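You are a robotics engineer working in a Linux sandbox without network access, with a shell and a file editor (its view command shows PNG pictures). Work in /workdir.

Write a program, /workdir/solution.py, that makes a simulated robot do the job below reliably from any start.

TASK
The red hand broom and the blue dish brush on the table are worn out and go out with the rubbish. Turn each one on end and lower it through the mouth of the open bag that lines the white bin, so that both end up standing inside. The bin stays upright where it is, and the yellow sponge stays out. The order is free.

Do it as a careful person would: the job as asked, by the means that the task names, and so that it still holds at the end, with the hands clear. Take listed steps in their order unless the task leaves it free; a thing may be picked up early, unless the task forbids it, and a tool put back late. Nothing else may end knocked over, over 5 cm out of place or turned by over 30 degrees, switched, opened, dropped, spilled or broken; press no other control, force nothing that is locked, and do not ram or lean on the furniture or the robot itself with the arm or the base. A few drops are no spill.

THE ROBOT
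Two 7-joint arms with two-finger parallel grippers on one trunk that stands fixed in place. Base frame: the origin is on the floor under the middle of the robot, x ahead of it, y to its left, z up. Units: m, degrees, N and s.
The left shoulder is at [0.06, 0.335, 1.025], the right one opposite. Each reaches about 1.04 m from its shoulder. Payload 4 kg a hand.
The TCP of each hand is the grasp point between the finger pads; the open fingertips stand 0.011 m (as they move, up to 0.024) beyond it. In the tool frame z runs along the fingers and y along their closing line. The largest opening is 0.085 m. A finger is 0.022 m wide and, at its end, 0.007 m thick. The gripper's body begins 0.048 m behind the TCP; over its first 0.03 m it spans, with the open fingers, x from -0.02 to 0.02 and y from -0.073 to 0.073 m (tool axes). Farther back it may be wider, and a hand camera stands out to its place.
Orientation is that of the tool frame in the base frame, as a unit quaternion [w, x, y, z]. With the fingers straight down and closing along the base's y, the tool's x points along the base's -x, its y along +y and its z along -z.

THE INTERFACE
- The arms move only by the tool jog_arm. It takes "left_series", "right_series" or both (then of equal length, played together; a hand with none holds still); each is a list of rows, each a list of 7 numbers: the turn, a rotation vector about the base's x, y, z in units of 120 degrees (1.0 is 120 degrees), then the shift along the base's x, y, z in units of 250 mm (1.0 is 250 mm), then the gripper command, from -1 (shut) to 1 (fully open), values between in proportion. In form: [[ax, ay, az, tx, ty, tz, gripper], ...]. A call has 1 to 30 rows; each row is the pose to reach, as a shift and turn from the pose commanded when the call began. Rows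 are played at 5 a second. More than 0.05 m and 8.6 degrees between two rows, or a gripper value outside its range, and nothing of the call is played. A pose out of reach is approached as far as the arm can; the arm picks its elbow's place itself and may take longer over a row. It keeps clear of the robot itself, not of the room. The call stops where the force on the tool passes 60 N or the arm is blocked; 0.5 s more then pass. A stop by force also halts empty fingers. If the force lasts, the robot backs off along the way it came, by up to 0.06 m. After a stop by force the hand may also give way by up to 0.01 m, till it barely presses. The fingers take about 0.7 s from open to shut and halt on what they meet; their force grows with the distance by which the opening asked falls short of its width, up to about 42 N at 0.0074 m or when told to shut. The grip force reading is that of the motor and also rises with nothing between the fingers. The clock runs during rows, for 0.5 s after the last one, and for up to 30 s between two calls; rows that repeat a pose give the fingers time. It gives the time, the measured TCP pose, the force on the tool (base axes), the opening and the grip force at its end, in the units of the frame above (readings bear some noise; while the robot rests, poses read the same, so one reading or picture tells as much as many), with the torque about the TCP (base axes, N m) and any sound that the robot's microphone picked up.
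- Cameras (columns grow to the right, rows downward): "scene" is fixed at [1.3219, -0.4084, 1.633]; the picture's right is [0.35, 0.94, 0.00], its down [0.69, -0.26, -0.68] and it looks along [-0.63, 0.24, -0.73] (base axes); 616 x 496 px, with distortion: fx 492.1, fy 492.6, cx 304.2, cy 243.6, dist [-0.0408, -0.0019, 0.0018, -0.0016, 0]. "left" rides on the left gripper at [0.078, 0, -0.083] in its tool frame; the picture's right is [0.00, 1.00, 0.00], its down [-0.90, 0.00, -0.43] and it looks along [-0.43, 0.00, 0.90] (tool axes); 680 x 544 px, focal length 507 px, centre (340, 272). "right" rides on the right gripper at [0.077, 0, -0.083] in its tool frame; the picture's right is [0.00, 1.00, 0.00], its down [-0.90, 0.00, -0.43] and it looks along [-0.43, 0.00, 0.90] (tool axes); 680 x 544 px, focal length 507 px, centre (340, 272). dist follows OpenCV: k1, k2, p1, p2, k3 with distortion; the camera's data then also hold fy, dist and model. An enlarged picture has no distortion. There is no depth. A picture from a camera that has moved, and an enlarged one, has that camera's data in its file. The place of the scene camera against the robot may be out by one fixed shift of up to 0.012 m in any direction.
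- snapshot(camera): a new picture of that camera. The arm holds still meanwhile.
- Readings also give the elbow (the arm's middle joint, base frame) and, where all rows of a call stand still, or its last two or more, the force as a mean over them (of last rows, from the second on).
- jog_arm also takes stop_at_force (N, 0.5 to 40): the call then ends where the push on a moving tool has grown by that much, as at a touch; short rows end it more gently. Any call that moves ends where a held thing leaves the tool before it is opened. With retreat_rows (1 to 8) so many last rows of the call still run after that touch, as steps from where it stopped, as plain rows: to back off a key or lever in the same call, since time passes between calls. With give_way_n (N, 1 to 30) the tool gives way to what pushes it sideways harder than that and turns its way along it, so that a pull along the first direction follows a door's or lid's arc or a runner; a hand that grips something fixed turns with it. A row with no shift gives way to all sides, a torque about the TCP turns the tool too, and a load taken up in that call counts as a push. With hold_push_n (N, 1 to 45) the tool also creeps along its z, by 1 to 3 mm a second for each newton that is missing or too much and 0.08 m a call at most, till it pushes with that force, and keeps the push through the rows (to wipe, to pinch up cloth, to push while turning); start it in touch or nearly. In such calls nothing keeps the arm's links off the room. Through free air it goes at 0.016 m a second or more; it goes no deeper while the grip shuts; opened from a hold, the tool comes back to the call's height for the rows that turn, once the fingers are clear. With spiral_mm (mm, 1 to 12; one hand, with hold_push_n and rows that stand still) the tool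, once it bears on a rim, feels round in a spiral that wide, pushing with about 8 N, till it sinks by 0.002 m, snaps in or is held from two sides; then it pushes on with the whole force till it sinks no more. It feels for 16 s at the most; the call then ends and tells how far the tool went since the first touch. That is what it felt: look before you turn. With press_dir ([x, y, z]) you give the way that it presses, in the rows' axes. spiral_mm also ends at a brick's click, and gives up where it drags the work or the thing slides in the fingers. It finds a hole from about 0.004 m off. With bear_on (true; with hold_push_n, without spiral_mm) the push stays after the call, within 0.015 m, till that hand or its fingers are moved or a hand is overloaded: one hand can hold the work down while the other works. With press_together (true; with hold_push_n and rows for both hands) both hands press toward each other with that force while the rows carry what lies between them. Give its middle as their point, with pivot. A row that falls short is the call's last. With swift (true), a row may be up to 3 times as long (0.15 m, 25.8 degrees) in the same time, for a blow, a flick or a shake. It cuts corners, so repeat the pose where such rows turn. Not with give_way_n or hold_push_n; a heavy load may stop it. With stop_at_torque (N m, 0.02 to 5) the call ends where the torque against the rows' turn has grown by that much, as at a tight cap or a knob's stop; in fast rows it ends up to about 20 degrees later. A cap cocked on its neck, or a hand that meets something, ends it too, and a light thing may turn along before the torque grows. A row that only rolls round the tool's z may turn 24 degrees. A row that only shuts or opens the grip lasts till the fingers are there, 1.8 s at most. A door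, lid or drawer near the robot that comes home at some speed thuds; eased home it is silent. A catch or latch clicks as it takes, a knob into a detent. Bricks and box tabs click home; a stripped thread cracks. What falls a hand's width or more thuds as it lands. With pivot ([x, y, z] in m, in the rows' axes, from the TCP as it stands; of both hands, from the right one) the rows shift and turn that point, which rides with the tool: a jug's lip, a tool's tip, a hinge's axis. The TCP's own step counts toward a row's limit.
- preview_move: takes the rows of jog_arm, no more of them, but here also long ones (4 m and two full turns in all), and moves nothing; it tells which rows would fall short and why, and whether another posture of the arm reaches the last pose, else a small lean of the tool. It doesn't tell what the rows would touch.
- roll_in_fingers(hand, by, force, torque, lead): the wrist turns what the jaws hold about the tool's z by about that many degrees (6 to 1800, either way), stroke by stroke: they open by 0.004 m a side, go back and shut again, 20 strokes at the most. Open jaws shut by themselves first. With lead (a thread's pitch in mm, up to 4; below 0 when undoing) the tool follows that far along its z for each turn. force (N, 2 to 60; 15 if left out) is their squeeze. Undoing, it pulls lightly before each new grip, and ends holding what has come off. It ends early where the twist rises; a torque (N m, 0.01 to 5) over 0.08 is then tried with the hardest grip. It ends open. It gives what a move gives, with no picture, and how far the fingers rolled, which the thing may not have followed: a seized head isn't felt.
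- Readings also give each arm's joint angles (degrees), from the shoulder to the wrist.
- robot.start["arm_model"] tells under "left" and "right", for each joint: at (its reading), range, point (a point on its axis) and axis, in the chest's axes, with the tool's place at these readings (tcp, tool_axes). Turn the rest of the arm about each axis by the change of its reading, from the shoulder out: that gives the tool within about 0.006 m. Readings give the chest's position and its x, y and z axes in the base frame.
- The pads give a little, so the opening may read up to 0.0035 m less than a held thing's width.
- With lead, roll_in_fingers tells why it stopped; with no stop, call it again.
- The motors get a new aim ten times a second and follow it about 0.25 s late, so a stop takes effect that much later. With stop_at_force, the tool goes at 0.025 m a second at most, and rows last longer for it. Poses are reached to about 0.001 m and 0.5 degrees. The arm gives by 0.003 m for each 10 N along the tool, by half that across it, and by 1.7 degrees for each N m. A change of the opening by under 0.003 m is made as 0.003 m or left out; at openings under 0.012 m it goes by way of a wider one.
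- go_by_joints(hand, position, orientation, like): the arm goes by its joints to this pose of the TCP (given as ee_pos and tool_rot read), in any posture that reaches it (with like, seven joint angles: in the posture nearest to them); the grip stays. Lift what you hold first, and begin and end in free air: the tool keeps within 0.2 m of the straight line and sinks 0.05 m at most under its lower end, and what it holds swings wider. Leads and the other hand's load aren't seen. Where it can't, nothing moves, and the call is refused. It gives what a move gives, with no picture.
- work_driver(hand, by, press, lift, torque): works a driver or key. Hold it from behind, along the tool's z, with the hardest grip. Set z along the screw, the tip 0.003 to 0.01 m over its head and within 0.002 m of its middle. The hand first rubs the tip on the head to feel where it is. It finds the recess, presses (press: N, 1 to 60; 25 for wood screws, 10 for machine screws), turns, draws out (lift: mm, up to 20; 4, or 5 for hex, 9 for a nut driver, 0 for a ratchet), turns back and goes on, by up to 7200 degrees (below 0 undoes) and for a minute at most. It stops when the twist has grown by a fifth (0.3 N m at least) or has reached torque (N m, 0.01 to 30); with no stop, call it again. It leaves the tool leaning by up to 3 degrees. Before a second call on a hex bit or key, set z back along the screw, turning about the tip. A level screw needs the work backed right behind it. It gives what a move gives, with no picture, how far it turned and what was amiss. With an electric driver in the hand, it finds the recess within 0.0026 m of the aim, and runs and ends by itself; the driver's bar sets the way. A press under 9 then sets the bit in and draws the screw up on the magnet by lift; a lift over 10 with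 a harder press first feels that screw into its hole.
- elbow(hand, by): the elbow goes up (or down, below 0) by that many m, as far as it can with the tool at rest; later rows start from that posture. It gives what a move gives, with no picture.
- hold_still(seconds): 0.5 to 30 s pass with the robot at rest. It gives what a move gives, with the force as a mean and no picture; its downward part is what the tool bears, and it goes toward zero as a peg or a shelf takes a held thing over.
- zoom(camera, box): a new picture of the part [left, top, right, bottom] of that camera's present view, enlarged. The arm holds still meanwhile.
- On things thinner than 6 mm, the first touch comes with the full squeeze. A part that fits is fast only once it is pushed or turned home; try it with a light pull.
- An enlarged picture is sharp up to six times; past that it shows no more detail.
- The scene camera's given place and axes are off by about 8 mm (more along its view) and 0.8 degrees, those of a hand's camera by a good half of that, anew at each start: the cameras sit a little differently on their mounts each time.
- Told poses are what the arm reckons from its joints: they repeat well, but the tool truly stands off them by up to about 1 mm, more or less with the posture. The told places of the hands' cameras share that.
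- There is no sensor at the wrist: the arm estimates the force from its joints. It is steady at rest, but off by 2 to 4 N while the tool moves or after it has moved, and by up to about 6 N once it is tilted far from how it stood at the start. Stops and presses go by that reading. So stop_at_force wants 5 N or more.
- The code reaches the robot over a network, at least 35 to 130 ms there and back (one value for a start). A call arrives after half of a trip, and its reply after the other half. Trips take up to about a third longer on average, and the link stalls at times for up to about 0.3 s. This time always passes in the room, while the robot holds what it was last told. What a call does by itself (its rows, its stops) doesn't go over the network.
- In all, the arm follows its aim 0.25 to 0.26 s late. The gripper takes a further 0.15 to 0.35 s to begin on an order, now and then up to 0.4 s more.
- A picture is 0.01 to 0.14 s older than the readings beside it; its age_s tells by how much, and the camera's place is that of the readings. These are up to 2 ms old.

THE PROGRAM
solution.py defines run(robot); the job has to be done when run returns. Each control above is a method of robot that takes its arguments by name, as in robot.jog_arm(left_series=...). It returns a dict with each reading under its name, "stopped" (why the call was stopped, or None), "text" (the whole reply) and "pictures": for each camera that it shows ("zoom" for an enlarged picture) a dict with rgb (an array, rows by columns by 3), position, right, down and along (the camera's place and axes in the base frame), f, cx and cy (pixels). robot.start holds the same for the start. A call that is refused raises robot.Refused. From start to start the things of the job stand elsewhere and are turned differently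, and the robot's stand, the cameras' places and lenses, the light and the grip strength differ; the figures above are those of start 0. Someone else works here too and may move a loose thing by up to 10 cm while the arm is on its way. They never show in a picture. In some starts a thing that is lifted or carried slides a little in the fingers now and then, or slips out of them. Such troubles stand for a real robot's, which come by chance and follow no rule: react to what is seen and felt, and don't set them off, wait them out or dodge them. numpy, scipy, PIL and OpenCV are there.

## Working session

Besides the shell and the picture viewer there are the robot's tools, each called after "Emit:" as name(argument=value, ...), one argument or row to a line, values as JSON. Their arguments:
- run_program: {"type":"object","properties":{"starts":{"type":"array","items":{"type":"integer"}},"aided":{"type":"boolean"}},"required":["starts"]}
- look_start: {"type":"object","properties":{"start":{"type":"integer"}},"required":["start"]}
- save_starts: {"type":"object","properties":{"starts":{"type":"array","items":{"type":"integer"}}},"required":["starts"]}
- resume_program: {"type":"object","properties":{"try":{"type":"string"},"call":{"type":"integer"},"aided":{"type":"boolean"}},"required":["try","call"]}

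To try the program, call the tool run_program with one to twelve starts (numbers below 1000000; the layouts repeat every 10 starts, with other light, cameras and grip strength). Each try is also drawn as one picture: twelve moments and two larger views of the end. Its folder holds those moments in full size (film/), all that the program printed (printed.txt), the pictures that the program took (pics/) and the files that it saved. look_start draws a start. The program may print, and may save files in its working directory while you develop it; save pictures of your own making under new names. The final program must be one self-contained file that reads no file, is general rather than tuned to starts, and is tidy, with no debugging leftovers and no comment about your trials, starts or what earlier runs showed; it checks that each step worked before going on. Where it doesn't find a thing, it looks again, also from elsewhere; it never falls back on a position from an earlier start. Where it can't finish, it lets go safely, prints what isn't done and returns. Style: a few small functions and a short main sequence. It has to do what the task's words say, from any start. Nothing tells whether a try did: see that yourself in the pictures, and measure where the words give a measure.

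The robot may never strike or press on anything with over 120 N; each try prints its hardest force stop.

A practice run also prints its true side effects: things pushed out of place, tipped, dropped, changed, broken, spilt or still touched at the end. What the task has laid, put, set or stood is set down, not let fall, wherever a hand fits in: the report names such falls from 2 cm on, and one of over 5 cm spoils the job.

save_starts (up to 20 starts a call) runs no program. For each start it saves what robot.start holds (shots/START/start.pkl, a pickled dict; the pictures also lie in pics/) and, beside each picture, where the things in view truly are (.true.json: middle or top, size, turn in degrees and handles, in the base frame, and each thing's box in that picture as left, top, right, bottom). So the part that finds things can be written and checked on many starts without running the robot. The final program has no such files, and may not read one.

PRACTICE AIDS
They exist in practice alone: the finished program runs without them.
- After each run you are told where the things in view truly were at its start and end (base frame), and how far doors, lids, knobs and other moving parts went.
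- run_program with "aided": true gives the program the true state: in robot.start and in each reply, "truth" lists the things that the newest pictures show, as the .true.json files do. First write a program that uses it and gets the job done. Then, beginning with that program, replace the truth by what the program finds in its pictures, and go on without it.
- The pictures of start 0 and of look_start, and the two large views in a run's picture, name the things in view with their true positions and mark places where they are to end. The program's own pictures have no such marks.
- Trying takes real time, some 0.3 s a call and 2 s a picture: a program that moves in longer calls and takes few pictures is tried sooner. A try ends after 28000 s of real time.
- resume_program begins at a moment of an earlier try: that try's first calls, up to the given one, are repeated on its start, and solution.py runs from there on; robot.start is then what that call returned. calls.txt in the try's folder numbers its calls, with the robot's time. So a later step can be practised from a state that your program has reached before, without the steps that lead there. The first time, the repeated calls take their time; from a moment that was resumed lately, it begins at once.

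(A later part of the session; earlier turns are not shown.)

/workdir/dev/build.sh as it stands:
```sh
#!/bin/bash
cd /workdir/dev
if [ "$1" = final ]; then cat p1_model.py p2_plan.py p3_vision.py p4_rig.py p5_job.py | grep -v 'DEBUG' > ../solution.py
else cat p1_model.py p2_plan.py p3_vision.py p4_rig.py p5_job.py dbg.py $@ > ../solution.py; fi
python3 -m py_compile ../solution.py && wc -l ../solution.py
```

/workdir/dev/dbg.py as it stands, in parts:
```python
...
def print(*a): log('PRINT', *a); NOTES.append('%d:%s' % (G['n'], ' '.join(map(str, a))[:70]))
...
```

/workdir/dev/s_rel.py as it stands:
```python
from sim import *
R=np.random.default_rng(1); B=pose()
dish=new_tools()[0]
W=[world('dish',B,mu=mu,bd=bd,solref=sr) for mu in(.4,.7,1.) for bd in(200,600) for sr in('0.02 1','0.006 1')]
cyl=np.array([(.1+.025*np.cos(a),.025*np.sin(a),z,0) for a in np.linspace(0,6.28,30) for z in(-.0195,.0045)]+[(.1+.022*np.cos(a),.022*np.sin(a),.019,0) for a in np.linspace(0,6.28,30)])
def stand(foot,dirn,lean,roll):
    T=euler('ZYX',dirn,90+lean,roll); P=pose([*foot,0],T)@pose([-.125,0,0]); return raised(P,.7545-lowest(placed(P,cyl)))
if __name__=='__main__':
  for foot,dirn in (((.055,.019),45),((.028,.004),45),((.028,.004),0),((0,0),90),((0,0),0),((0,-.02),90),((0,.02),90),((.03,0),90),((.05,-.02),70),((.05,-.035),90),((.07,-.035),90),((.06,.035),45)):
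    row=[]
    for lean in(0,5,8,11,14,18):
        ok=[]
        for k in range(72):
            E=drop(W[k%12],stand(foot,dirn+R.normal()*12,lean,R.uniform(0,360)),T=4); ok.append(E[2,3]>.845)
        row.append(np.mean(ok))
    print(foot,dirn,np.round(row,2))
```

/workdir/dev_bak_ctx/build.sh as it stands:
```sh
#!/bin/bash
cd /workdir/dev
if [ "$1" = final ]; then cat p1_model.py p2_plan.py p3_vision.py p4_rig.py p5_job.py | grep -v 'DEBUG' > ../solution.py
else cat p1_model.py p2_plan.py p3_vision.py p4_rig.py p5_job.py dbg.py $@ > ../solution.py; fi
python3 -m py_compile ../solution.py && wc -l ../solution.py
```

View /tmp/m.png

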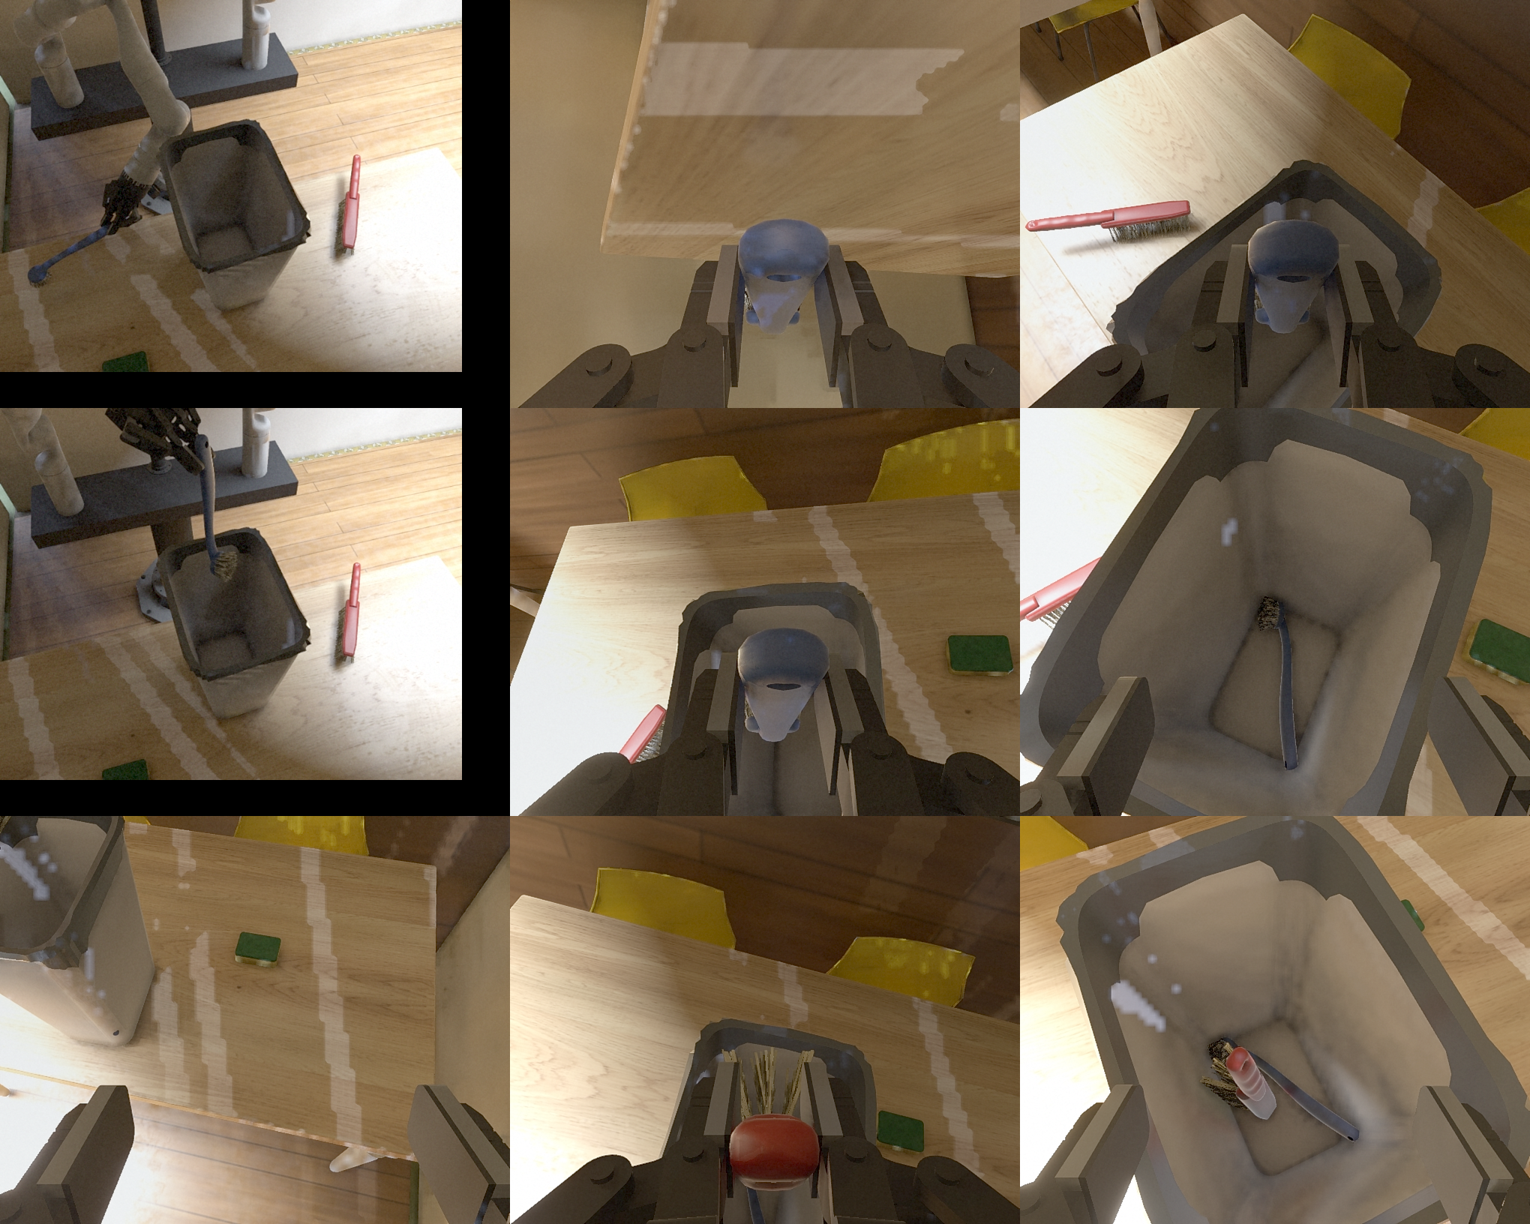

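```bash
cd /workdir; cp solution.py dev/final_044.py; cat dev/dbg.py; python3 dev/rels.py '0[34]*' dish | tail -50
```

```text
# ======== debug tail
import pickle, time, traceback
np.set_printoptions(precision=3, suppress=True, linewidth=200)
DEBUG = {}; TRUTH = {}; G = {'n': 0, 'rig': None, 'k': 0}
NAME = {'dish brush': 'dish brush', 'hand broom': 'hand brush'}
LOG = open('log.txt', 'w'); NOTES = []; _print = print
def log(*a):
    _print('[%3d %5.1f]' % (G['n'], G['rig'].state['time_s']), *a, file=LOG, flush=True)
def print(*a): log('PRINT', *a); NOTES.append('%d:%s' % (G['n'], ' '.join(map(str, a))[:70]))
_call = Rig.call
def call(self, control, **kw):
    G['rig'] = self; rep = _call(self, control, **kw); G['n'] += 1
    for t in rep.get('truth', []):
        if 'centre' in t:
            old = TRUTH.get(t['name'])
            if old and t['name'] in ('rubbish bin', 'sponge') and np.abs(np.subtract(old['centre'], t['centre'])).max() > 0.0015: print('!! MOVED', t['name'], old['centre'], t['centre'], t['yaw'], t['tilt'])
            TRUTH[t['name']] = dict(t, at=G['n'])
    if rep.get('stopped'): log('stopped:', control, rep['stopped'][:90], [(rep.get(h + '_ee_pos'), rep.get(h + '_wrist_force')) for h in HANDS if h + '_series' in kw])
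    if 'sound' in rep.get('text', '').lower(): log('SOUND', [l for l in rep['text'].split('\n') if 'sound' in l.lower()])
    return rep
Rig.call = call
_View = View.__init__
def vinit(self, *a): _View(self, *a); self.raw = a
View.__init__ = vinit
def d3(P): return '%s yaw %4.0f tilt %3.0f lean %2.0f' % (P[:3, 3], place_of(P)[2], np.degrees(np.arccos(np.clip(P[2, 2], -1, 1))), np.degrees(np.arccos(abs(P[2, 0]))))
def versus(tool, P):
    t = TRUTH.get(NAME[tool.name]); fresh = t and t['at'] > G['n'] - 3
    if P is None: return 'NONE cover %.2f' % DEBUG.get('cover', -1) + (' truth %s' % t['centre'] if fresh else '')
    other = [c for c, F in zip(DEBUG['score'], DEBUG['frames']) if apart(F, P)[1] > 30] or [99]
    s = d3(P) + ' cost %.0f cov %.2f marg %.1f' % (DEBUG['cost'][DEBUG['best']], DEBUG['cover'], min(other) - DEBUG['score'].min())
    if fresh:
        e = (1000 * (P[:3, 3] - t['centre'])).round().astype(int)
        s += ' | err %s true yaw %.0f tilt %.0f%s' % (e, t['yaw'], t['tilt'], ' !!ERR' if np.abs(e).max() > 15 else '')
    return s
def keep(kind, tool, views, *args):
    G['k'] += 1; t = TRUTH.get(NAME[tool.name])
    if G.get('aided'): pickle.dump((kind, tool.name, [v.raw for v in views], args, t if t and t['at'] > G['n'] - 3 else None), open('fit_%02d_%s.pkl' % (G['k'], kind), 'wb'))
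_t, _h, _b, _fb, _pi, _pt, _pe = find_on_table, find_in_hand, find_in_bin, find_bin, plan_insertion, plan_relaying, plan_end_grasp
def find_on_table(tool, views, *a):
    P = _t(tool, views, *a); keep('table', tool, views, *a); log(G['k'], 'table', tool.name, versus(tool, P)); return P
def find_in_hand(tool, views, hand, held):
    H = _h(tool, views, hand, held); keep('hand', tool, views, hand, held); r = G['rig'].state
    al = lambda H: 'alpha %.0f tcp %s' % (np.degrees(np.arctan2(H[0, 0], H[2, 0])), (1000 * np.linalg.inv(H)[:3, 3]).round())
    log(G['k'], 'hand', al(held), '->', 'None' if H is None else al(H), 'w', [(r[h + '_grip_width'], r[h + '_gripper_force']) for h in HANDS if G['rig'].command[h] < -0.9], versus(tool, None if H is None else hand @ H)); return H
def find_in_bin(tool, views, *a):
    P = _b(tool, views, *a); keep('bin', tool, views, *a); log(G['k'], 'inbin', tool.name, versus(tool, P)); return P
def find_bin(views, *a):
    B, c = _fb(views, *a); t = TRUTH.get('rubbish bin')
    log('bin', len(views), np.array(place_of(B)), 'clarity %.0f' % c, '' if not t else 'err %s %.1f' % ((1000 * (B[:2, 3] - t['centre'][:2])).round(), (place_of(B)[2] - t['yaw'] + 90) % 180 - 90)); return B, c
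def plan_insertion(arm, tool, held, B, contents, *a):
    path, drop, cost = _pi(arm, tool, held, B, contents, *a); F, body = arm.body(path, RELEASE); load = placed(F @ held, tool.balls)
    log('insertion', arm.hand, 'drop %.3f cost %.3f gaps %.3f %.3f cont %.3f' % (drop, cost, gap_to_bin(body, B, 'wall').min(), gap_to_bin(load, B, 'wall').min(), gap_between(np.concatenate([body, load], -2), contents).min()), 'q', path[-1].round().astype(int), 'corner', DEBUG['corner'], 'foot', placed(F[-1] @ held, (0.13, 0, 0.01))[0, :2], 'z %.3f' % F[-1][2, 3], 'tilt %.0f' % np.degrees(np.arccos((F[-1] @ held)[2, 2]))); return path, drop, cost
def plan_relaying(*a):
    r = _pt(*a); log('relaying', len(a[2]), r and (r[0].hand, r[1][:3, 3], r[3][:3, 3])); return r
_pd = plan_dragging
def plan_dragging(arm, *a):
    r = _pd(arm, *a); log('dragging', arm.hand, r and (r[0][:3, 3], r[0][:3, 2], r[2][:2, 3])); return r
_fingers = Rig.fingers
def fingers(self, arm, opening):
    def tr():
        if G['aided']: self.call('snapshot', camera='scene'); self.call('snapshot', camera=arm.hand); return {k[:4]: (t['centre'], t['yaw'], t['tilt'], t.get('handles')) for k, t in TRUTH.items() if 'brush' in k and t['at'] > G['n'] - 2 and t['centre'][2] > 0.792}
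    if opening == RELEASE and G.get('verbose'): log('release at', self.tool(arm)[:3, 3], 'F', self.state[arm.hand + '_wrist_force'], tr())
    _fingers(self, arm, opening)
    if opening == RELEASE and G.get('verbose'): log('released', tr())
Rig.fingers = fingers
_run = run
def run(robot):
    G['aided'] = 'truth' in robot.start
    for t in robot.start.get('truth', []):
        if 'centre' in t: TRUTH[t['name']] = dict(t, at=0)
    G['verbose'] = True
    try: _run(robot)
    finally: _print(' | '.join(NOTES))
    log('END', {k: (t['centre'], t['tilt'], t.get('handles')) for k, t in TRUTH.items() if 'brush' in k}, 'cpu %.0f' % time.process_time())
037_0 c[ 53 -20] top[ 71 -36] ln 21 y-139 t74 > c[ 69 -32] top[ 94 -52] ln 30 y-136 t66 > c[ 69 -32] top[ 94 -52] ln 30 z 0.873
037_1 c[ -7 -28] top[ 13 -38] ln 20 y-112 t76 > c[  2 -33] top[ 60 -52] ln 68 y-109 t28 > c[  2 -33] top[ 60 -52] ln 68 z 0.824
037_13 c[51  3] top[65 17] ln 18 y-133 t78 > c[66 32] top[90 57] ln 33 y-129 t68 > c[65 32] top[90 57] ln 33 z 0.870
037_17 c[  7 -22] top[ 25 -32] ln 19 y-120 t77 > c[ 0 -4] top[ 56 -36] ln 80 y-121 t16 > c[ 0 -4] top[ 56 -36] ln 80 z 0.801
037_2 c[-9 -7] top[-25 -18] ln 18 y-153 t78 > c[-46 -32] top[-80 -56] ln 40 y-152 t56 > c[-39 -38] top[-78 -59] ln 43 z 0.862
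037_7 c[-33 -36] top[-14 -46] ln 19 y-113 t77 > c[  0 -39] top[ 57 -54] ln 65 y-107 t31 > c[  0 -39] top[ 57 -55] ln 65 z 0.827
037_8 c[60  4] top[70 15] ln 13 y-113 t102 > c[77 31] top[97 55] ln 28 y-115 t113 > c[77 31] top[97 55] ln 28 z 0.861
037_9 c[69 19] top[75 26] ln  9 y-116 t102 > c[85 43] top[100  63] ln 22 y-122 t113 > c[84 43] top[99 63] ln 22 z 0.865
039_1 c[-21 -21] top[-16 -40] ln 18 y-176 t78 > c[-30 -34] top[-28 -59] ln 23 y172 t76 > c[-69 -19] top[-88 -53] ln 37 z 0.854
039_17 c[-20 -18] top[-15 -36] ln 17 y-177 t80 > c[ -5 -55] top[ -5 -67] ln 11 y175 t106 > c[ -5 -55] top[ -5 -67] ln 11 z 0.870
039_2 c[22 -9] top[ 14 -16] ln  9 y-170 t87 > c[71 38] top[92 60] ln 28 y51 t107 > c[70 38] top[92 60] ln 28 z 0.861
039_27 c[-26 -27] top[-22 -45] ln 17 y-179 t80 > c[-17 -57] top[-18 -70] ln 12 y178 t107 > c[-18 -57] top[-19 -70] ln 12 z 0.870
039_7 c[-19 -24] top[-13 -44] ln 19 y-175 t78 > c[-28 -38] top[-25 -58] ln 18 y176 t83 > c[-77 -37] top[-98 -57] ln 26 z 0.861
```

```bash
cd /workdir; cat dev/sim2.py | head -120; cat dev/s_rel3.py | head -60; python3 -c "import mujoco" 2>&1
```

```text
from sim import *
def world2(name,B=None,extra='',mu=.6,solref='0.012 0.55'):
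    m,d=world(name,B,mu=mu,solref=solref,extra=extra,binmu=.25); return m,d
def slip(md,P,hand,R,v=np.zeros(3),T=2.):
    """P tool pose, hand pose. Either falls at once or swings about the closing line first."""
    m,d=md; mujoco.mj_resetData(m,d); b=m.nbody-1; mass=m.body_mass[b]
    d.qpos[:3]=P[:3,3]; d.qpos[3:]=np.roll(Rotation.from_matrix(P[:3,:3]).as_quat(),1); d.qvel[:3]=v
    tau=R.uniform(.05,.3) if R.random()<.35 else 0
    pts=[hand[:3,3]+s*.03*hand[:3,1] for s in(1,-1)]; loc=[P[:3,:3].T@(p-P[:3,3]) for p in pts]; prev=None
    for k in range(int(tau/.002)):
        mujoco.mj_forward(m,d); Rm=d.xmat[b].reshape(3,3); F=np.zeros(6); cur=[d.xpos[b]+Rm@l for l in loc]
        for i,(p,c) in enumerate(zip(pts,cur)):
            vel=(c-prev[i])/.002 if prev else v; f=mass*(3000*(p+v*k*.002-c)-12*(vel-v)); F[:3]+=f; F[3:]+=np.cross(c-d.xipos[b],f)
        prev=cur; d.xfrc_applied[b]=F; mujoco.mj_step(m,d)
    d.xfrc_applied[:]=0; mujoco.mj_forward(m,d)
    g=-UP+hand[2,1]*hand[:3,1]; g/=np.linalg.norm(g); j=mass*(R.uniform(0,.25)*g+.04*R.standard_normal(3))/.002
    d.xfrc_applied[b]=np.r_[j,np.cross(hand[:3,3]-d.xipos[b],j)]; mujoco.mj_step(m,d); d.xfrc_applied[:]=0
    mujoco.mj_step(m,d,int(T/.002)); return pose(d.qpos[:3].copy(),Rotation.from_quat(np.roll(d.qpos[3:],-1)).as_matrix())
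def held_of(tool):
    tool.pose=tool.rest(0); return np.linalg.inv(end_grasps(tool)[0])@tool.pose
if __name__=='__main__':
  R=np.random.default_rng(0)
  for tool,name in zip(new_tools(),('dish','broom')):
    md=world2(name); H=held_of(tool)
    for down in (0,25,45,65,80,90):
      s=''
      for h in (.03,.1,.2,.36):
        D=[]
        for _ in range(70):
            P=pose(turn=euler('YX',down,R.uniform(-25,25))); P=raised(P,TABLE_Z+h-lowest(placed(P,tool.balls))); D.append(slip(md,P,P@np.linalg.inv(H),R)[:2,3]*100)
        D=np.array(D); s+=' | back %3.0f+-%2.0f (%2.0f) side %2.0f (%2.0f)'%(-D[:,0].mean(),D[:,0].std(),np.percentile(-D[:,0],95),D[:,1].std(),np.percentile(abs(D[:,1]),95))
      print(name[:4],'%2d'%down,s)
from s_rel import *
W=[world('dish',B,mu=mu,bd=bd,solref=sr) for mu in(.15,.2) for bd in(200,600) for sr in('0.02 1','0.006 1')]
def score(foot,dirn,lean,n=40):
    return np.mean([drop(W[k%8],stand(np.add(foot,R.normal(size=2)*.004).clip(-1,(.077,.042)),dirn+R.normal()*12,lean+R.normal()*1.5,R.uniform(0,360)),T=2.5)[2,3]>.845 for k in range(n)])
J=[((.055,.019),45),((.065,.03),45),((.055,.019),10),((.055,.019),80),((.028,.004),0),((.028,.004),45),((.028,.004),90),((.04,.02),45),((.04,.02),90),((0,.02),90),((.07,0),0),((.07,0),70)]
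for foot,dirn in J[int(sys.argv[1])::2]: print(foot,dirn,[round(float(score(foot,dirn,l)),2) for l in(8,11,14,17)],flush=True)
```

```bash
cd /workdir; dev/build.sh; cat dev/s_rel.py; cat dev/sim.py | head -50
```

```text
1225 ../solution.py
from sim import *
R=np.random.default_rng(1); B=pose()
dish=new_tools()[0]
W=[world('dish',B,mu=mu,bd=bd,solref=sr) for mu in(.4,.7,1.) for bd in(200,600) for sr in('0.02 1','0.006 1')]
cyl=np.array([(.1+.025*np.cos(a),.025*np.sin(a),z,0) for a in np.linspace(0,6.28,30) for z in(-.0195,.0045)]+[(.1+.022*np.cos(a),.022*np.sin(a),.019,0) for a in np.linspace(0,6.28,30)])
def stand(foot,dirn,lean,roll):
    T=euler('ZYX',dirn,90+lean,roll); P=pose([*foot,0],T)@pose([-.125,0,0]); return raised(P,.7545-lowest(placed(P,cyl)))
if __name__=='__main__':
  for foot,dirn in (((.055,.019),45),((.028,.004),45),((.028,.004),0),((0,0),90),((0,0),0),((0,-.02),90),((0,.02),90),((.03,0),90),((.05,-.02),70),((.05,-.035),90),((.07,-.035),90),((.06,.035),45)):
    row=[]
    for lean in(0,5,8,11,14,18):
        ok=[]
        for k in range(72):
            E=drop(W[k%12],stand(foot,dirn+R.normal()*12,lean,R.uniform(0,360)),T=4); ok.append(E[2,3]>.845)
        row.append(np.mean(ok))
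    print(foot,dirn,np.round(row,2))
from fits import *
import mujoco
def geoms(name,bristle_density):
    cap=lambda a,b,r:'<geom type="capsule" fromto="%g %g %g %g %g %g" size="%g" density="900"/>'%(*a,*b,r)
    if name=='dish':
        k=[(-.116,0,-.011),(-.05,0,-.004),(0,0,.006),(.05,0,.014),(.09,0,.012)]
        return ''.join(cap(a,b,r) for a,b,r in zip(k,k[1:],(.0095,.009,.007,.007)))+'<geom type="cylinder" pos=".1 0 .012" size=".022 .0072" density="900"/><geom type="cylinder" pos=".1 0 -.0075" size=".025 .012" density="%g"/>'%bristle_density
    return cap((-.131,0,.028),(-.01,0,.021),.0105)+'<geom type="box" pos=".06 0 .015" size=".081 .017 .008" density="900"/><geom type="box" pos=".062 0 -.016" size=".078 .018 .023" density="%g"/>'%bristle_density
def world(name,B=None,mu=.6,bd=250,solref='0.02 1',extra='',roll=.0001,dim=3,binmu=None):
    walls=''
    if B is not None:
        a=np.degrees(np.arctan(.028/.356)); w=''
        for h,l,rot in ((.117,.096,0),(.117,.096,180),(.082,.131,90),(.082,.131,270)):
            w+='<body euler="0 0 %d"><geom type="box" pos="%g 0 .18" euler="0 %g 0" size=".004 %g .18"/></body>'%(rot,h+.004,a,l)
        for sx,sy in product((1,-1),repeat=2):
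            w+='<body pos="%g %g 0" euler="0 0 %g"><geom type="box" pos=".004 0 .18" euler="0 %g 0" size=".004 .018 .18"/></body>'%(sx*(.117-.011),sy*(.082-.011),np.degrees(np.arctan2(sy,sx)),a*1.41)
        walls='<body pos="%g %g .75" euler="0 0 %g"><geom type="box" pos="0 0 -.006" size=".105 .07 .01"/>%s</body>'%(*place_of(B),w)
    if binmu: walls=walls.replace('<geom ','<geom priority="1" friction="%g .005 .0001" '%binmu)
    x='<mujoco><option timestep=".002" cone="elliptic" impratio="5"/><default><geom friction="%g .005 %g" solref="%s" condim="%d"/></default><worldbody><geom type="plane" pos="0 0 .75" size="3 3 .1"/>%s%s<body><freejoint/>%s</body></worldbody></mujoco>'%(mu,roll,solref,dim,walls,extra,geoms(name,bd))
    m=mujoco.MjModel.from_xml_string(x); return m,mujoco.MjData(m)
def drop(md,P,v=np.zeros(6),T=3):
    m,d=md; mujoco.mj_resetData(m,d); d.qpos[:3]=P[:3,3]; d.qpos[3:]=np.roll(Rotation.from_matrix(P[:3,:3]).as_quat(),1); d.qvel[:]=v
    mujoco.mj_step(m,d,int(T/.002)); return pose(d.qpos[:3].copy(),Rotation.from_quat(np.roll(d.qpos[3:],-1)).as_matrix())
if __name__=='__main__':
  R=np.random.default_rng(0)
  for name in('dish','broom'):
   for bd in (100,300,900):
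    for sr in('0.02 1','0.004 1'):
      md=world(name,bd=bd,solref=sr); E=np.array([drop(md,pose([0,0,.75+.35],Rotation.random(rng=R).as_matrix())) for _ in range(40)])
      t=np.degrees(np.arccos(E[:,2,2])); u,c=np.unique((t/6).round()*6,return_counts=True)
      print(name,bd,sr,'com',md[0].body_ipos[-1],'scatter %.3f'%np.sqrt((E[:,:2,3]**2).mean()),[(int(a),int(b),round(float(E[np.abs(t-a)<=3,2,3].mean()),3)) for a,b in zip(u,c)])
```

Emit:
run_program(
  starts=[60],
  aided=true,
)

```text
start 60: the program ran to its end; ended at 197 s after 101 calls; force stops 0; side effects: none; picture: runs/045_start60/film.png
truly, at the start (base frame, m): hand brush middle [0.679, 0.07, 0.789], turned 58.0 degrees; dish brush middle [0.7, -0.542, 0.77], turned -34.0 degrees; rubbish bin middle [0.75, -0.261, 0.93], turned 88.0 degrees
truly, at the end (base frame, m): hand brush middle [0.771, -0.309, 0.894], turned 119.0 degrees; dish brush middle [0.784, -0.196, 0.872], turned -138.0 degrees
```

```bash
cd /workdir; cut -c1-330 runs/045_start60/log.txt | head -24; python3 dev/rels.py '045*' dish; diff <(sed -n '/^def plan_insertion/,/^def fall_risk/p' dev/final_040.py) <(sed -n '/^def plan_insertion/,/^def fall_risk/p' dev/final_044.py); diff <(sed -n '/def bring_over/,/def see_inside/p' dev/final_040.py) <(sed -n '/def bring_over/,/def see_inside/p' dev/final_044.py)
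```

```text
[ 12  25.5] bin 3 [ 0.747 -0.259 88.218] clarity 19 err [-3.  2.] 0.2
[ 12  25.5] 1 table dish brush [ 0.697 -0.541  0.77 ] yaw  -34 tilt   0 lean 90 cost 30 cov 1.00 marg 11.6 | err [-3  1  0] true yaw -34 tilt 0
[ 12  25.5] 2 table hand broom [0.678 0.074 0.789] yaw   58 tilt   1 lean 90 cost 5 cov 1.00 marg 22.8 | err [-1  4  0] true yaw 58 tilt 0
[ 12  25.5] insertion left drop 0.046 cost 0.221 gaps 0.005 0.012 cont 0.945 q [37 68 -4 11  2 57  0] corner [ 0.676 -0.147] foot [ 0.775 -0.241] z 1.019 tilt 91
[ 12  25.5] insertion right drop 0.000 cost 0.040 gaps 0.017 0.029 cont 0.945 q [ -7  48 -22  59  -2  50  37] corner [ 0.826 -0.152] foot [ 0.743 -0.229] z 0.972 tilt 78
[ 18  41.4] bin 3 [ 0.743 -0.258 86.931] clarity 3 err [-7.  3.] -1.1
[ 18  41.4] 3 table dish brush [ 0.696 -0.54   0.771] yaw  -34 tilt   1 lean 90 cost 29 cov 1.00 marg 23.3 | err [-4  2  1] true yaw -34 tilt 0
[ 24  49.4] 4 hand alpha -43 tcp [-97.   0.   4.] -> alpha -42 tcp [-94.  -0.   1.] w [(0.0244, 21.9)] [ 0.692 -0.539  0.772] yaw  -34 tilt   1 lean 89 cost 36 cov 1.00 marg 7.9 | err [-8  3  2] true yaw -34 tilt 0
[ 28  51.5] 5 hand alpha -43 tcp [-97.   0.   4.] -> alpha -39 tcp [-91.  -0.   4.] w [(0.0244, 22.3)] [ 0.69  -0.537  0.825] yaw  -35 tilt   4 lean 87 cost 35 cov 1.00 marg 5.6 | err [-11   5  -1] true yaw -34 tilt 2
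[ 28  51.5] insertion right drop 0.000 cost 0.040 gaps 0.018 0.030 cont 0.945 q [ -4  49 -20  55  -1  55  38] corner [ 0.826 -0.152] foot [ 0.743 -0.229] z 0.966 tilt 78
[ 34  69.8] 6 hand alpha -39 tcp [-91.  -0.   4.] -> alpha -35 tcp [-93.  -0.   4.] w [(0.0244, 21.6)] [ 0.722 -0.247  1.269] yaw   -0 tilt 102 lean 15 cost 38 cov 0.66 marg 2.3 | err [-1  3 12] true yaw -6 tilt 101
[ 34  69.8] bin 3 [ 0.744 -0.263 89.294] clarity 14 err [-6. -2.] 1.3
[ 34  69.8] insertion right drop 0.000 cost 0.040 gaps 0.018 0.030 cont 0.945 q [ -1  51 -17  48   1  63  35] corner [ 0.826 -0.152] foot [ 0.742 -0.23 ] z 0.968 tilt 78
[ 39  91.8] stopped: jog_arm stopped in row 2 (right hand): the force on the tool changed by as much as was asked; the  [([0.7802, -0.1967, 0.9803], [-1.6, 1.3, -0.1])]
[ 41  91.8] release at [ 0.78  -0.197  0.98 ] F [-1.6, 1.3, -0.1] {'dish': ([0.766, -0.213, 0.878], -134.0, 76, [[0.781, -0.197, 0.94]])}
[ 44  93.8] released {'dish': ([0.784, -0.196, 0.872], -138.0, 64, [[0.809, -0.173, 0.928]])}
[ 52 107.3] 7 inbin dish brush [ 0.787 -0.191  0.855] yaw -140 tilt 126 lean 36 cost 4 cov 0.94 marg 1.0 | err [  3   5 -17] true yaw -138 tilt 64 !!ERR
[ 58 114.5] bin 3 [ 0.747 -0.259 88.138] clarity 19 err [-3.  2.] 0.1
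[ 58 114.5] 8 table hand broom [0.677 0.074 0.789] yaw   58 tilt   1 lean 90 cost 5 cov 1.00 marg 23.3 | err [-2  4  0] true yaw 58 tilt 0
[ 58 114.5] insertion left drop 0.021 cost 0.118 gaps 0.009 0.007 cont -0.002 q [37 69 -3 11 -3 53  5] corner [ 0.676 -0.147] foot [ 0.767 -0.25 ] z 1.025 tilt 84
[ 58 114.5] insertion right drop 0.000 cost 0.013 gaps 0.018 0.017 cont 0.037 q [ 35  58  45  48  10  69 -78] corner [ 0.819 -0.372] foot [ 0.766 -0.3  ] z 1.005 tilt 84
[ 64 128.4] bin 3 [ 0.743 -0.262 87.879] clarity 3 err [-7. -1.] -0.1
[ 64 128.4] 9 table hand broom [0.677 0.071 0.789] yaw   57 tilt   2 lean 90 cost 7 cov 1.00 marg 32.0 | err [-2  1  0] true yaw 58 tilt 0
[ 70 136.0] 10 hand alpha -54 tcp [-106.   -0.   20.] -> alpha -53 tcp [-109.   -0.   21.] w [(0.0216, 21.4)] [0.679 0.072 0.786] yaw   57 tilt   2 lean 89 cost 7 cov 1.00 marg 11.1 | err [ 1  2 -3] true yaw 57 tilt 0
045_60 c[ 48 -14] top[ 65 -29] ln 19 y-134 t76 > c[ 66 -32] top[ 90 -56] ln 31 y-138 t64 > c[ 66 -32] top[ 90 -56] ln 31 z 0.872
```

```bash
cd /workdir; cat > solution.py <<'E'
def run(robot):
    s = robot.start
    print({k: v for k, v in s.items() if k.startswith(('right_', 'time', 'stopped'))})
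    for k in range(3):
        for cam in ('right', 'scene'):
            r = robot.snapshot(camera=cam)
            print(cam, r.get('time_s'), [(t['centre'], t['yaw'], t['tilt'], t.get('handles')) for t in r.get('truth', []) if 'dish' in t['name']])
        robot.hold_still(seconds=0.5)
E
sed -n 34,46p runs/045_start60/calls.txt; ls runs/044_start60
```

```text
34 70.3 s snapshot
35 72.0 s jog_arm
36 77.6 s jog_arm
37 84.3 s jog_arm
38 88.6 s jog_arm
39 91.8 s jog_arm
40 92.0 s snapshot
41 92.1 s snapshot
42 93.8 s jog_arm
43 93.9 s snapshot
44 94.0 s snapshot
45 98.7 s jog_arm
46 100.5 s jog_arm
calls.txt
film
film.png
pics
printed.txt
solution.py
```

Emit:
resume_program(
  try="044_start60",
  call=40,
  aided=true,
)

```text
start 60: the program ran to its end; ended at 96 s after 9 calls; force stops 0; side effects: dish brush is still touched; picture: runs/046_start60/film.png
truly, at the start (base frame, m): hand brush middle [0.679, 0.07, 0.789], turned 58.0 degrees; dish brush middle [0.7, -0.542, 0.77], turned -34.0 degrees; rubbish bin middle [0.75, -0.261, 0.93], turned 88.0 degrees
truly, at the end (base frame, m): hand brush middle [0.679, 0.07, 0.789], turned 58.0 degrees; dish brush middle [0.769, -0.198, 0.878], turned -11.0 degrees; rubbish bin middle [0.75, -0.261, 0.93], turned 88.0 degrees; sponge middle [0.925, -0.35, 0.766], turned 90.0 degrees
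{'stopped': "stopped in row 2 (right hand): the force on the tool changed by as much as was asked; the commanded pose now lies on the row's line, as far along as the tool got", 'time_s': 91.7, 'right_ee_pos': [0.7638, -0.1944, 0.9852], 'right_tool_rot': [-0.064, 0.9, 0.372, 0.218], 'right_wrist_force': [-1.4, 0.0, 1.3], 'right_torque': [-0.08, -0.22, 0.11], 'right_grip_width': 0.0244, 'right_gripper_force': 21.8, 'right_joint angles': [-3.2, 45.2, -18.0, 57.7, -0.9, 55.7, 38.1], 'right_elbow': [0.357, -0.3521, 1.3219], 'stopped in row 2 (right hand)': "the force on the tool changed by as much as was asked; the commanded pose now lies on the row's line, as far along as the tool got"}
right None [([0.769, -0.197, 0.878], -13.0, 92, [[0.77, -0.191, 0.943]])]
scene None [([0.769, -0.197, 0.878], -13.0, 92, [[0.77, -0.191, 0.943]])]
right None [([0.769, -0.198, 0.878], -12.0, 92, [[0.769, -0.192, 0.943]])]
scene None [([0.769, -0.198, 0.878], -12.0, 92, [[0.769, -0.192, 0.943]])]
right None [([0.769, -0.198, 0.878], -11.0, 92, [[0.769, -0.192, 0.943]])]
scene None [([0.769, -0.198, 0.878], -12.0, 92, [[0.769, -0.192, 0.943]])]
```

Emit:
resume_program(
  try="044_start60",
  call=41,
  aided=true,
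)

```text
start 60: the program ran to its end; ended at 98 s after 9 calls; force stops 0; side effects: none; picture: runs/047_start60/film.png
truly, at the start (base frame, m): hand brush middle [0.679, 0.07, 0.789], turned 58.0 degrees; dish brush middle [0.7, -0.542, 0.77], turned -34.0 degrees; rubbish bin middle [0.75, -0.261, 0.93], turned 88.0 degrees
truly, at the end (base frame, m): hand brush middle [0.679, 0.07, 0.789], turned 58.0 degrees; rubbish bin top [0.75, -0.261, 0.754], turned 88.0 degrees; dish brush middle [0.74, -0.261, 0.793], turned 56.0 degrees; rubbish bin middle [0.75, -0.261, 0.93], turned 88.0 degrees; sponge middle [0.925, -0.35, 0.766], turned 90.0 degrees
{'stopped': None, 'time_s': 93.3, 'right_ee_pos': [0.7631, -0.1952, 0.9851], 'right_tool_rot': [-0.063, 0.9, 0.372, 0.218], 'right_wrist_force': [-1.5, 0.6, 1.0], 'right_mean force': [-1.46, 0.45, 1.08], 'right_torque': [-0.14, -0.2, -0.01], 'right_grip_width': 0.044, 'right_gripper_force': 0.1, 'right_joint angles': [-3.3, 45.2, -18.1, 57.9, -0.9, 55.6, 38.2], 'right_elbow': [0.3561, -0.353, 1.3232]}
right None [([0.74, -0.261, 0.793], 56.0, 145, [[0.708, -0.315, 0.81]])]
scene None [([0.74, -0.261, 0.793], 56.0, 145, [[0.708, -0.315, 0.81]])]
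right None [([0.74, -0.261, 0.793], 56.0, 145, [[0.708, -0.315, 0.81]])]
scene None [([0.74, -0.261, 0.793], 56.0, 145, [[0.708, -0.315, 0.81]])]
right None [([0.74, -0.261, 0.793], 56.0, 145, [[0.708, -0.315, 0.81]])]
scene None [([0.74, -0.261, 0.793], 56.0, 145, [[0.708, -0.315, 0.81]])]
```

Emit:
resume_program(
  try="044_start68",
  call=164,
  aided=true,
)

```text
start 68: the program ran to its end; ended at 288 s after 9 calls; force stops 0; side effects: dish brush is still touched; picture: runs/048_start68/film.png
truly, at the start (base frame, m): hand brush middle [0.726, 0.385, 0.789], turned -30.0 degrees; dish brush middle [0.752, -0.209, 0.77], turned -164.0 degrees; rubbish bin middle [0.793, 0.034, 0.93], turned 3.0 degrees
truly, at the end (base frame, m): hand brush middle [0.726, 0.385, 0.789], turned -30.0 degrees; rubbish bin top [0.793, 0.034, 0.754], turned 3.0 degrees; dish brush middle [0.867, 0.06, 0.877], turned 104.0 degrees; rubbish bin middle [0.793, 0.034, 0.93], turned 3.0 degrees; sponge middle [0.975, -0.25, 0.766], turned 90.0 degrees
{'stopped': "stopped in row 3 (right hand): the force on the tool changed by as much as was asked; the commanded pose now lies on the row's line, as far along as the tool got", 'time_s': 284.5, 'right_ee_pos': [0.867, 0.044, 0.9778], 'right_tool_rot': [-0.092, 0.938, 0.002, 0.334], 'right_wrist_force': [0.1, 1.2, 1.4], 'right_torque': [-0.13, 0.13, 0.06], 'right_grip_width': 0.0244, 'right_gripper_force': 40.2, 'right_joint angles': [30.8, 63.7, 16.5, 26.3, -8.1, 50.9, -25.6], 'right_elbow': [0.3879, -0.1411, 1.2101], 'stopped in row 3 (right hand)': "the force on the tool changed by as much as was asked; the commanded pose now lies on the row's line, as far along as the tool got"}
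right None [([0.867, 0.061, 0.877], 103.0, 89, [[0.876, 0.051, 0.941]])]
scene None [([0.867, 0.061, 0.877], 103.0, 89, [[0.876, 0.051, 0.941]])]
right None [([0.867, 0.061, 0.877], 103.0, 89, [[0.876, 0.051, 0.941]])]
scene None [([0.868, 0.061, 0.877], 103.0, 89, [[0.876, 0.051, 0.941]])]
right None [([0.868, 0.061, 0.877], 103.0, 89, [[0.877, 0.051, 0.941]])]
scene None [([0.868, 0.061, 0.877], 103.0, 89, [[0.877, 0.051, 0.941]])]
```

Emit:
resume_program(
  try="044_start68",
  call=165,
  aided=true,
)

```text
start 68: the program ran to its end; ended at 290 s after 9 calls; force stops 0; side effects: dish brush is still touched; picture: runs/049_start68/film.png
truly, at the start (base frame, m): hand brush middle [0.726, 0.385, 0.789], turned -30.0 degrees; dish brush middle [0.752, -0.209, 0.77], turned -164.0 degrees; rubbish bin middle [0.793, 0.034, 0.93], turned 3.0 degrees
truly, at the end (base frame, m): hand brush middle [0.726, 0.385, 0.789], turned -30.0 degrees; dish brush middle [0.865, 0.042, 0.872], turned 75.0 degrees; rubbish bin middle [0.793, 0.034, 0.93], turned 3.0 degrees; sponge middle [0.975, -0.25, 0.766], turned 90.0 degrees
{'stopped': None, 'time_s': 286.3, 'right_ee_pos': [0.867, 0.0439, 0.9779], 'right_tool_rot': [-0.089, 0.939, 0.004, 0.333], 'right_wrist_force': [0.9, 0.2, 0.9], 'right_mean force': [0.67, 0.41, 1.11], 'right_torque': [-0.24, 0.17, 0.02], 'right_grip_width': 0.0444, 'right_gripper_force': 0.0, 'right_joint angles': [30.8, 64.2, 16.8, 25.1, -7.9, 52.0, -25.7], 'right_elbow': [0.3887, -0.1409, 1.2068]}
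right None [([0.865, 0.042, 0.872], 75.0, 103, [[0.86, 0.033, 0.937]])]
scene None [([0.865, 0.042, 0.872], 75.0, 103, [[0.86, 0.033, 0.937]])]
right None [([0.865, 0.042, 0.872], 75.0, 103, [[0.86, 0.033, 0.937]])]
scene None [([0.865, 0.042, 0.872], 75.0, 103, [[0.86, 0.033, 0.937]])]
right None [([0.865, 0.042, 0.872], 75.0, 104, [[0.86, 0.033, 0.937]])]
scene None [([0.865, 0.042, 0.872], 75.0, 104, [[0.86, 0.033, 0.937]])]
```

```bash
cd /workdir; cat > solution.py <<'E'
import numpy as np
from scipy.spatial.transform import Rotation
def run(robot):
    s = robot.start
    r = robot.snapshot(camera='right')
    r2 = robot.hold_still(seconds=0.5)
    w,x,y,z = r2['right_tool_rot']; R = Rotation.from_quat([x,y,z,w]).as_matrix(); p = np.array(r2['right_ee_pos'])
    print(s.get('stopped'), p, 'z', R[:,2].round(2), 'y', R[:,1].round(2), r2['right_wrist_force'])
    for t in r.get('truth', []):
        if 'dish' in t['name']:
            c = R.T @ (t['centre'] - p); h = R.T @ (t['handles'][0] - p)
            print(t['centre'], t['yaw'], t['tilt'], t['handles'], 'in hand c', (1000*c).round(), 'h', (1000*h).round(), 'alpha %.0f side %.0f' % (np.degrees(np.arctan2(c[0], c[2])), np.degrees(np.arcsin(c[1]/np.linalg.norm(c)))))
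E
cat dev/runpics.py
```

```text
from t_rec import *
import json
def pic(p):
    d=json.load(open(p+'.json')); d['rgb']=cv2.imread(p+'.png')[:,:,::-1]; return d
def campose(d): return pose(d['position'],np.array([d['right'],d['down'],d['along']]).T)
def hand_of(d,h):
    w,x,y,z=st[h+'_tool_rot']; T=pose(st[h+'_ee_pos'],Rotation.from_quat([x,y,z,w]).as_matrix())
    return campose(d)@np.linalg.inv(campose(st['pictures'][h]))@T
class Run:
    def __init__(s,name):
        s.r='/workdir/runs/%s/pics/'%name; s.shift={}
        s.files=sorted((os.path.basename(f)[:-4] for f in glob.glob(s.r+'*.png')),key=lambda f:int(f.split('_')[0]))
        for h in HANDS:
            P=[pic(s.r+f) for f in s.files if f.endswith(h)][:2]; s.shift[h]=camera_shift([(View(p,0),hand_of(p,h)) for p in P])
    def look(s,n):
        V=[]
        for k,(c,e) in enumerate(CAMERAS.items()):
            p=pic(s.r+'%03d_%s'%(n+k,c)); V.append(View(p,e,hand_of(p,c)[:3,:3]@s.shift[c] if c in HANDS else 0))
        return V
def ranking(n=5):
    for k in np.argsort(DEBUG['score'])[:n]:
        P=DEBUG['frames'][k]; print('   ',k,P[:3,3],'yaw %.0f'%place_of(P)[2],P[2,:3].round(2),'score %.1f cost %.1f'%(DEBUG['score'][k],DEBUG['cost'][k]),DEBUG['p'][k][:6].round(1))
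import os,glob
def overlay(view,tool,P,truth=None,half=272,zoom=.75):
    im=np.uint8(255*(np.clip(np.exp(view.tones)-3,0,255)/255)**.6); im=cv2.resize(im,None,fx=zoom,fy=zoom)
    for l in patches(view,tool.colour)[1]:
        l=(l*zoom).astype(int); im[l[:,1],l[:,0]]=(0,255,0)
    def pr(p):
        d=(np.atleast_2d(p)[:,:3]-view.position)@view.matrix.T; return d[:,:2]/d[:,2:]*zoom,d[:,2]
    c=None
    if P is not None:
        B=placed(P,tool.plastic); uv,z=pr(B); m=np.zeros(im.shape[:2],np.uint8)
        for (u,v),zz,r in zip(uv,z,B[:,3]):
            if zz>.01 and abs(u)<5000 and abs(v)<5000: cv2.circle(m,(int(u*8),int(v*8)),int(8*zoom*507*r/zz),1,-1,8,3)
        for l in cv2.findContours(m,cv2.RETR_EXTERNAL,cv2.CHAIN_APPROX_NONE)[0]: im[l[:,0,1],l[:,0,0]]=(255,255,0)
        c=pr(P[:3,3])[0][0]
    if truth:
        c=pr(truth['centre'])[0][0]
        if abs(c).max()<5000: cv2.drawMarker(im,tuple(int(x) for x in c),(255,0,255),0,12)
    h=int(half*zoom)
    if c is None: c=np.array(im.shape[1::-1])/2
    u,w=np.clip(c,0,np.array(im.shape[1::-1])-1).astype(int)
    return np.pad(im,((h,h),(h,h),(0,0)))[w:w+2*h,u:u+2*h].copy()
```

Emit:
resume_program(
  try="044_start60",
  call=35,
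  aided=true,
)

```text
start 60: the program ran to its end; ended at 71 s after 2 calls; force stops 0; side effects: dish brush is still touched; picture: runs/050_start60/film.png
truly, at the start (base frame, m): hand brush middle [0.679, 0.07, 0.789], turned 58.0 degrees; dish brush middle [0.7, -0.542, 0.77], turned -34.0 degrees; rubbish bin middle [0.75, -0.261, 0.93], turned 88.0 degrees
truly, at the end (base frame, m): hand brush middle [0.679, 0.07, 0.789], turned 58.0 degrees; dish brush middle [0.711, -0.245, 1.259], turned 12.0 degrees; rubbish bin middle [0.75, -0.261, 0.93], turned 88.0 degrees
None [ 0.6748 -0.251   1.359 ] z [ 0.65  0.26 -0.72] y [ 0.48 -0.87  0.12] [-0.8, 0.2, 0.3]
[0.711, -0.245, 1.258] 12.0 109 [[0.694, -0.245, 1.321]] in hand c [-45.   0.  97.] h [-12.  -0.  41.] alpha -25 side 0
```

Emit:
resume_program(
  try="044_start60",
  call=39,
  aided=true,
)

```text
start 60: the program ran to its end; ended at 90 s after 2 calls; force stops 0; side effects: dish brush is still touched; picture: runs/051_start60/film.png
truly, at the start (base frame, m): hand brush middle [0.679, 0.07, 0.789], turned 58.0 degrees; dish brush middle [0.7, -0.542, 0.77], turned -34.0 degrees; rubbish bin middle [0.75, -0.261, 0.93], turned 88.0 degrees
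truly, at the end (base frame, m): hand brush middle [0.679, 0.07, 0.789], turned 58.0 degrees; dish brush middle [0.776, -0.198, 0.928], turned 26.0 degrees; rubbish bin middle [0.75, -0.261, 0.93], turned 88.0 degrees; sponge middle [0.925, -0.35, 0.766], turned 90.0 degrees
None [ 0.768  -0.2008  1.035 ] z [ 0.38  0.3  -0.87] y [ 0.66 -0.75  0.03] [-0.9, 0.8, 0.4]
[0.776, -0.198, 0.928] 26.0 95 [[0.776, -0.195, 0.993]] in hand c [-45.   0.  97.] h [-12.  -0.  42.] alpha -25 side 0
```

Emit:
resume_program(
  try="044_start60",
  call=40,
  aided=true,
)

```text
start 60: the program ran to its end; ended at 93 s after 2 calls; force stops 0; side effects: dish brush is still touched; picture: runs/052_start60/film.png
truly, at the start (base frame, m): hand brush middle [0.679, 0.07, 0.789], turned 58.0 degrees; dish brush middle [0.7, -0.542, 0.77], turned -34.0 degrees; rubbish bin middle [0.75, -0.261, 0.93], turned 88.0 degrees
truly, at the end (base frame, m): hand brush middle [0.679, 0.07, 0.789], turned 58.0 degrees; dish brush middle [0.769, -0.198, 0.878], turned -11.0 degrees; rubbish bin middle [0.75, -0.261, 0.93], turned 88.0 degrees; sponge middle [0.925, -0.35, 0.766], turned 90.0 degrees
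stopped in row 2 (right hand): the force on the tool changed by as much as was asked; the commanded pose now lies on the row's line, as far along as the tool got [ 0.7632 -0.1951  0.9851] z [ 0.34  0.28 -0.9 ] y [ 0.7  -0.72  0.05] [-2.0, -0.3, 1.3]
[0.769, -0.197, 0.878] -13.0 92 [[0.77, -0.191, 0.943]] in hand c [-45.   0.  98.] h [-12.  -0.  41.] alpha -25 side 0
```

Emit:
resume_program(
  try="044_start68",
  call=159,
  aided=true,
)

```text
start 68: the program ran to its end; ended at 262 s after 2 calls; force stops 0; side effects: dish brush is still touched; picture: runs/053_start68/film.png
truly, at the start (base frame, m): hand brush middle [0.726, 0.385, 0.789], turned -30.0 degrees; dish brush middle [0.752, -0.209, 0.77], turned -164.0 degrees; rubbish bin middle [0.793, 0.034, 0.93], turned 3.0 degrees
truly, at the end (base frame, m): hand brush middle [0.726, 0.385, 0.789], turned -30.0 degrees; rubbish bin top [0.793, 0.034, 0.754], turned 3.0 degrees; dish brush middle [0.771, -0.01, 1.265], turned 55.0 degrees; rubbish bin middle [0.793, 0.034, 0.93], turned 3.0 degrees
None [ 0.7496 -0.0338  1.3621] z [ 0.77  0.21 -0.61] y [ 0.09 -0.97 -0.22] [1.0, 3.2, -0.3]
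[0.771, -0.01, 1.265] 55.0 101 [[0.766, -0.024, 1.329]] in hand c [-63.   1.  80.] h [-16.  -1.  35.] alpha -38 side 0
```

Emit:
resume_program(
  try="044_start68",
  call=163,
  aided=true,
)

```text
start 68: the program ran to its end; ended at 282 s after 2 calls; force stops 0; side effects: dish brush is still touched; picture: runs/054_start68/film.png
truly, at the start (base frame, m): hand brush middle [0.726, 0.385, 0.789], turned -30.0 degrees; dish brush middle [0.752, -0.209, 0.77], turned -164.0 degrees; rubbish bin middle [0.793, 0.034, 0.93], turned 3.0 degrees
truly, at the end (base frame, m): hand brush middle [0.726, 0.385, 0.789], turned -30.0 degrees; rubbish bin top [0.793, 0.034, 0.754], turned 3.0 degrees; dish brush middle [0.853, 0.057, 0.924], turned 96.0 degrees; rubbish bin middle [0.793, 0.034, 0.93], turned 3.0 degrees; sponge middle [0.975, -0.25, 0.766], turned 90.0 degrees
None [0.8528 0.04   1.039 ] z [ 0.66  0.14 -0.74] y [ 0.03 -0.99 -0.16] [0.5, 0.2, 1.6]
[0.854, 0.057, 0.926] 100.0 89 [[0.862, 0.048, 0.99]] in hand c [-74.   1.  87.] h [-26.   0.  44.] alpha -40 side 0
```

Emit:
resume_program(
  try="044_start68",
  call=164,
  aided=true,
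)

```text
start 68: the program ran to its end; ended at 285 s after 2 calls; force stops 0; side effects: dish brush is still touched; picture: runs/055_start68/film.png
truly, at the start (base frame, m): hand brush middle [0.726, 0.385, 0.789], turned -30.0 degrees; dish brush middle [0.752, -0.209, 0.77], turned -164.0 degrees; rubbish bin middle [0.793, 0.034, 0.93], turned 3.0 degrees
truly, at the end (base frame, m): hand brush middle [0.726, 0.385, 0.789], turned -30.0 degrees; rubbish bin top [0.793, 0.034, 0.754], turned 3.0 degrees; dish brush middle [0.868, 0.061, 0.877], turned 98.0 degrees; rubbish bin middle [0.793, 0.034, 0.93], turned 3.0 degrees; sponge middle [0.975, -0.25, 0.766], turned 90.0 degrees
stopped in row 3 (right hand): the force on the tool changed by as much as was asked; the commanded pose now lies on the row's line, as far along as the tool got [0.8668 0.0442 0.9823] z [ 0.63  0.17 -0.76] y [ 0.06 -0.98 -0.17] [0.6, 1.5, 1.1]
[0.868, 0.062, 0.877] 97.0 90 [[0.876, 0.052, 0.941]] in hand c [-66.  -0.  84.] h [-19.  -0.  38.] alpha -38 side -0
```

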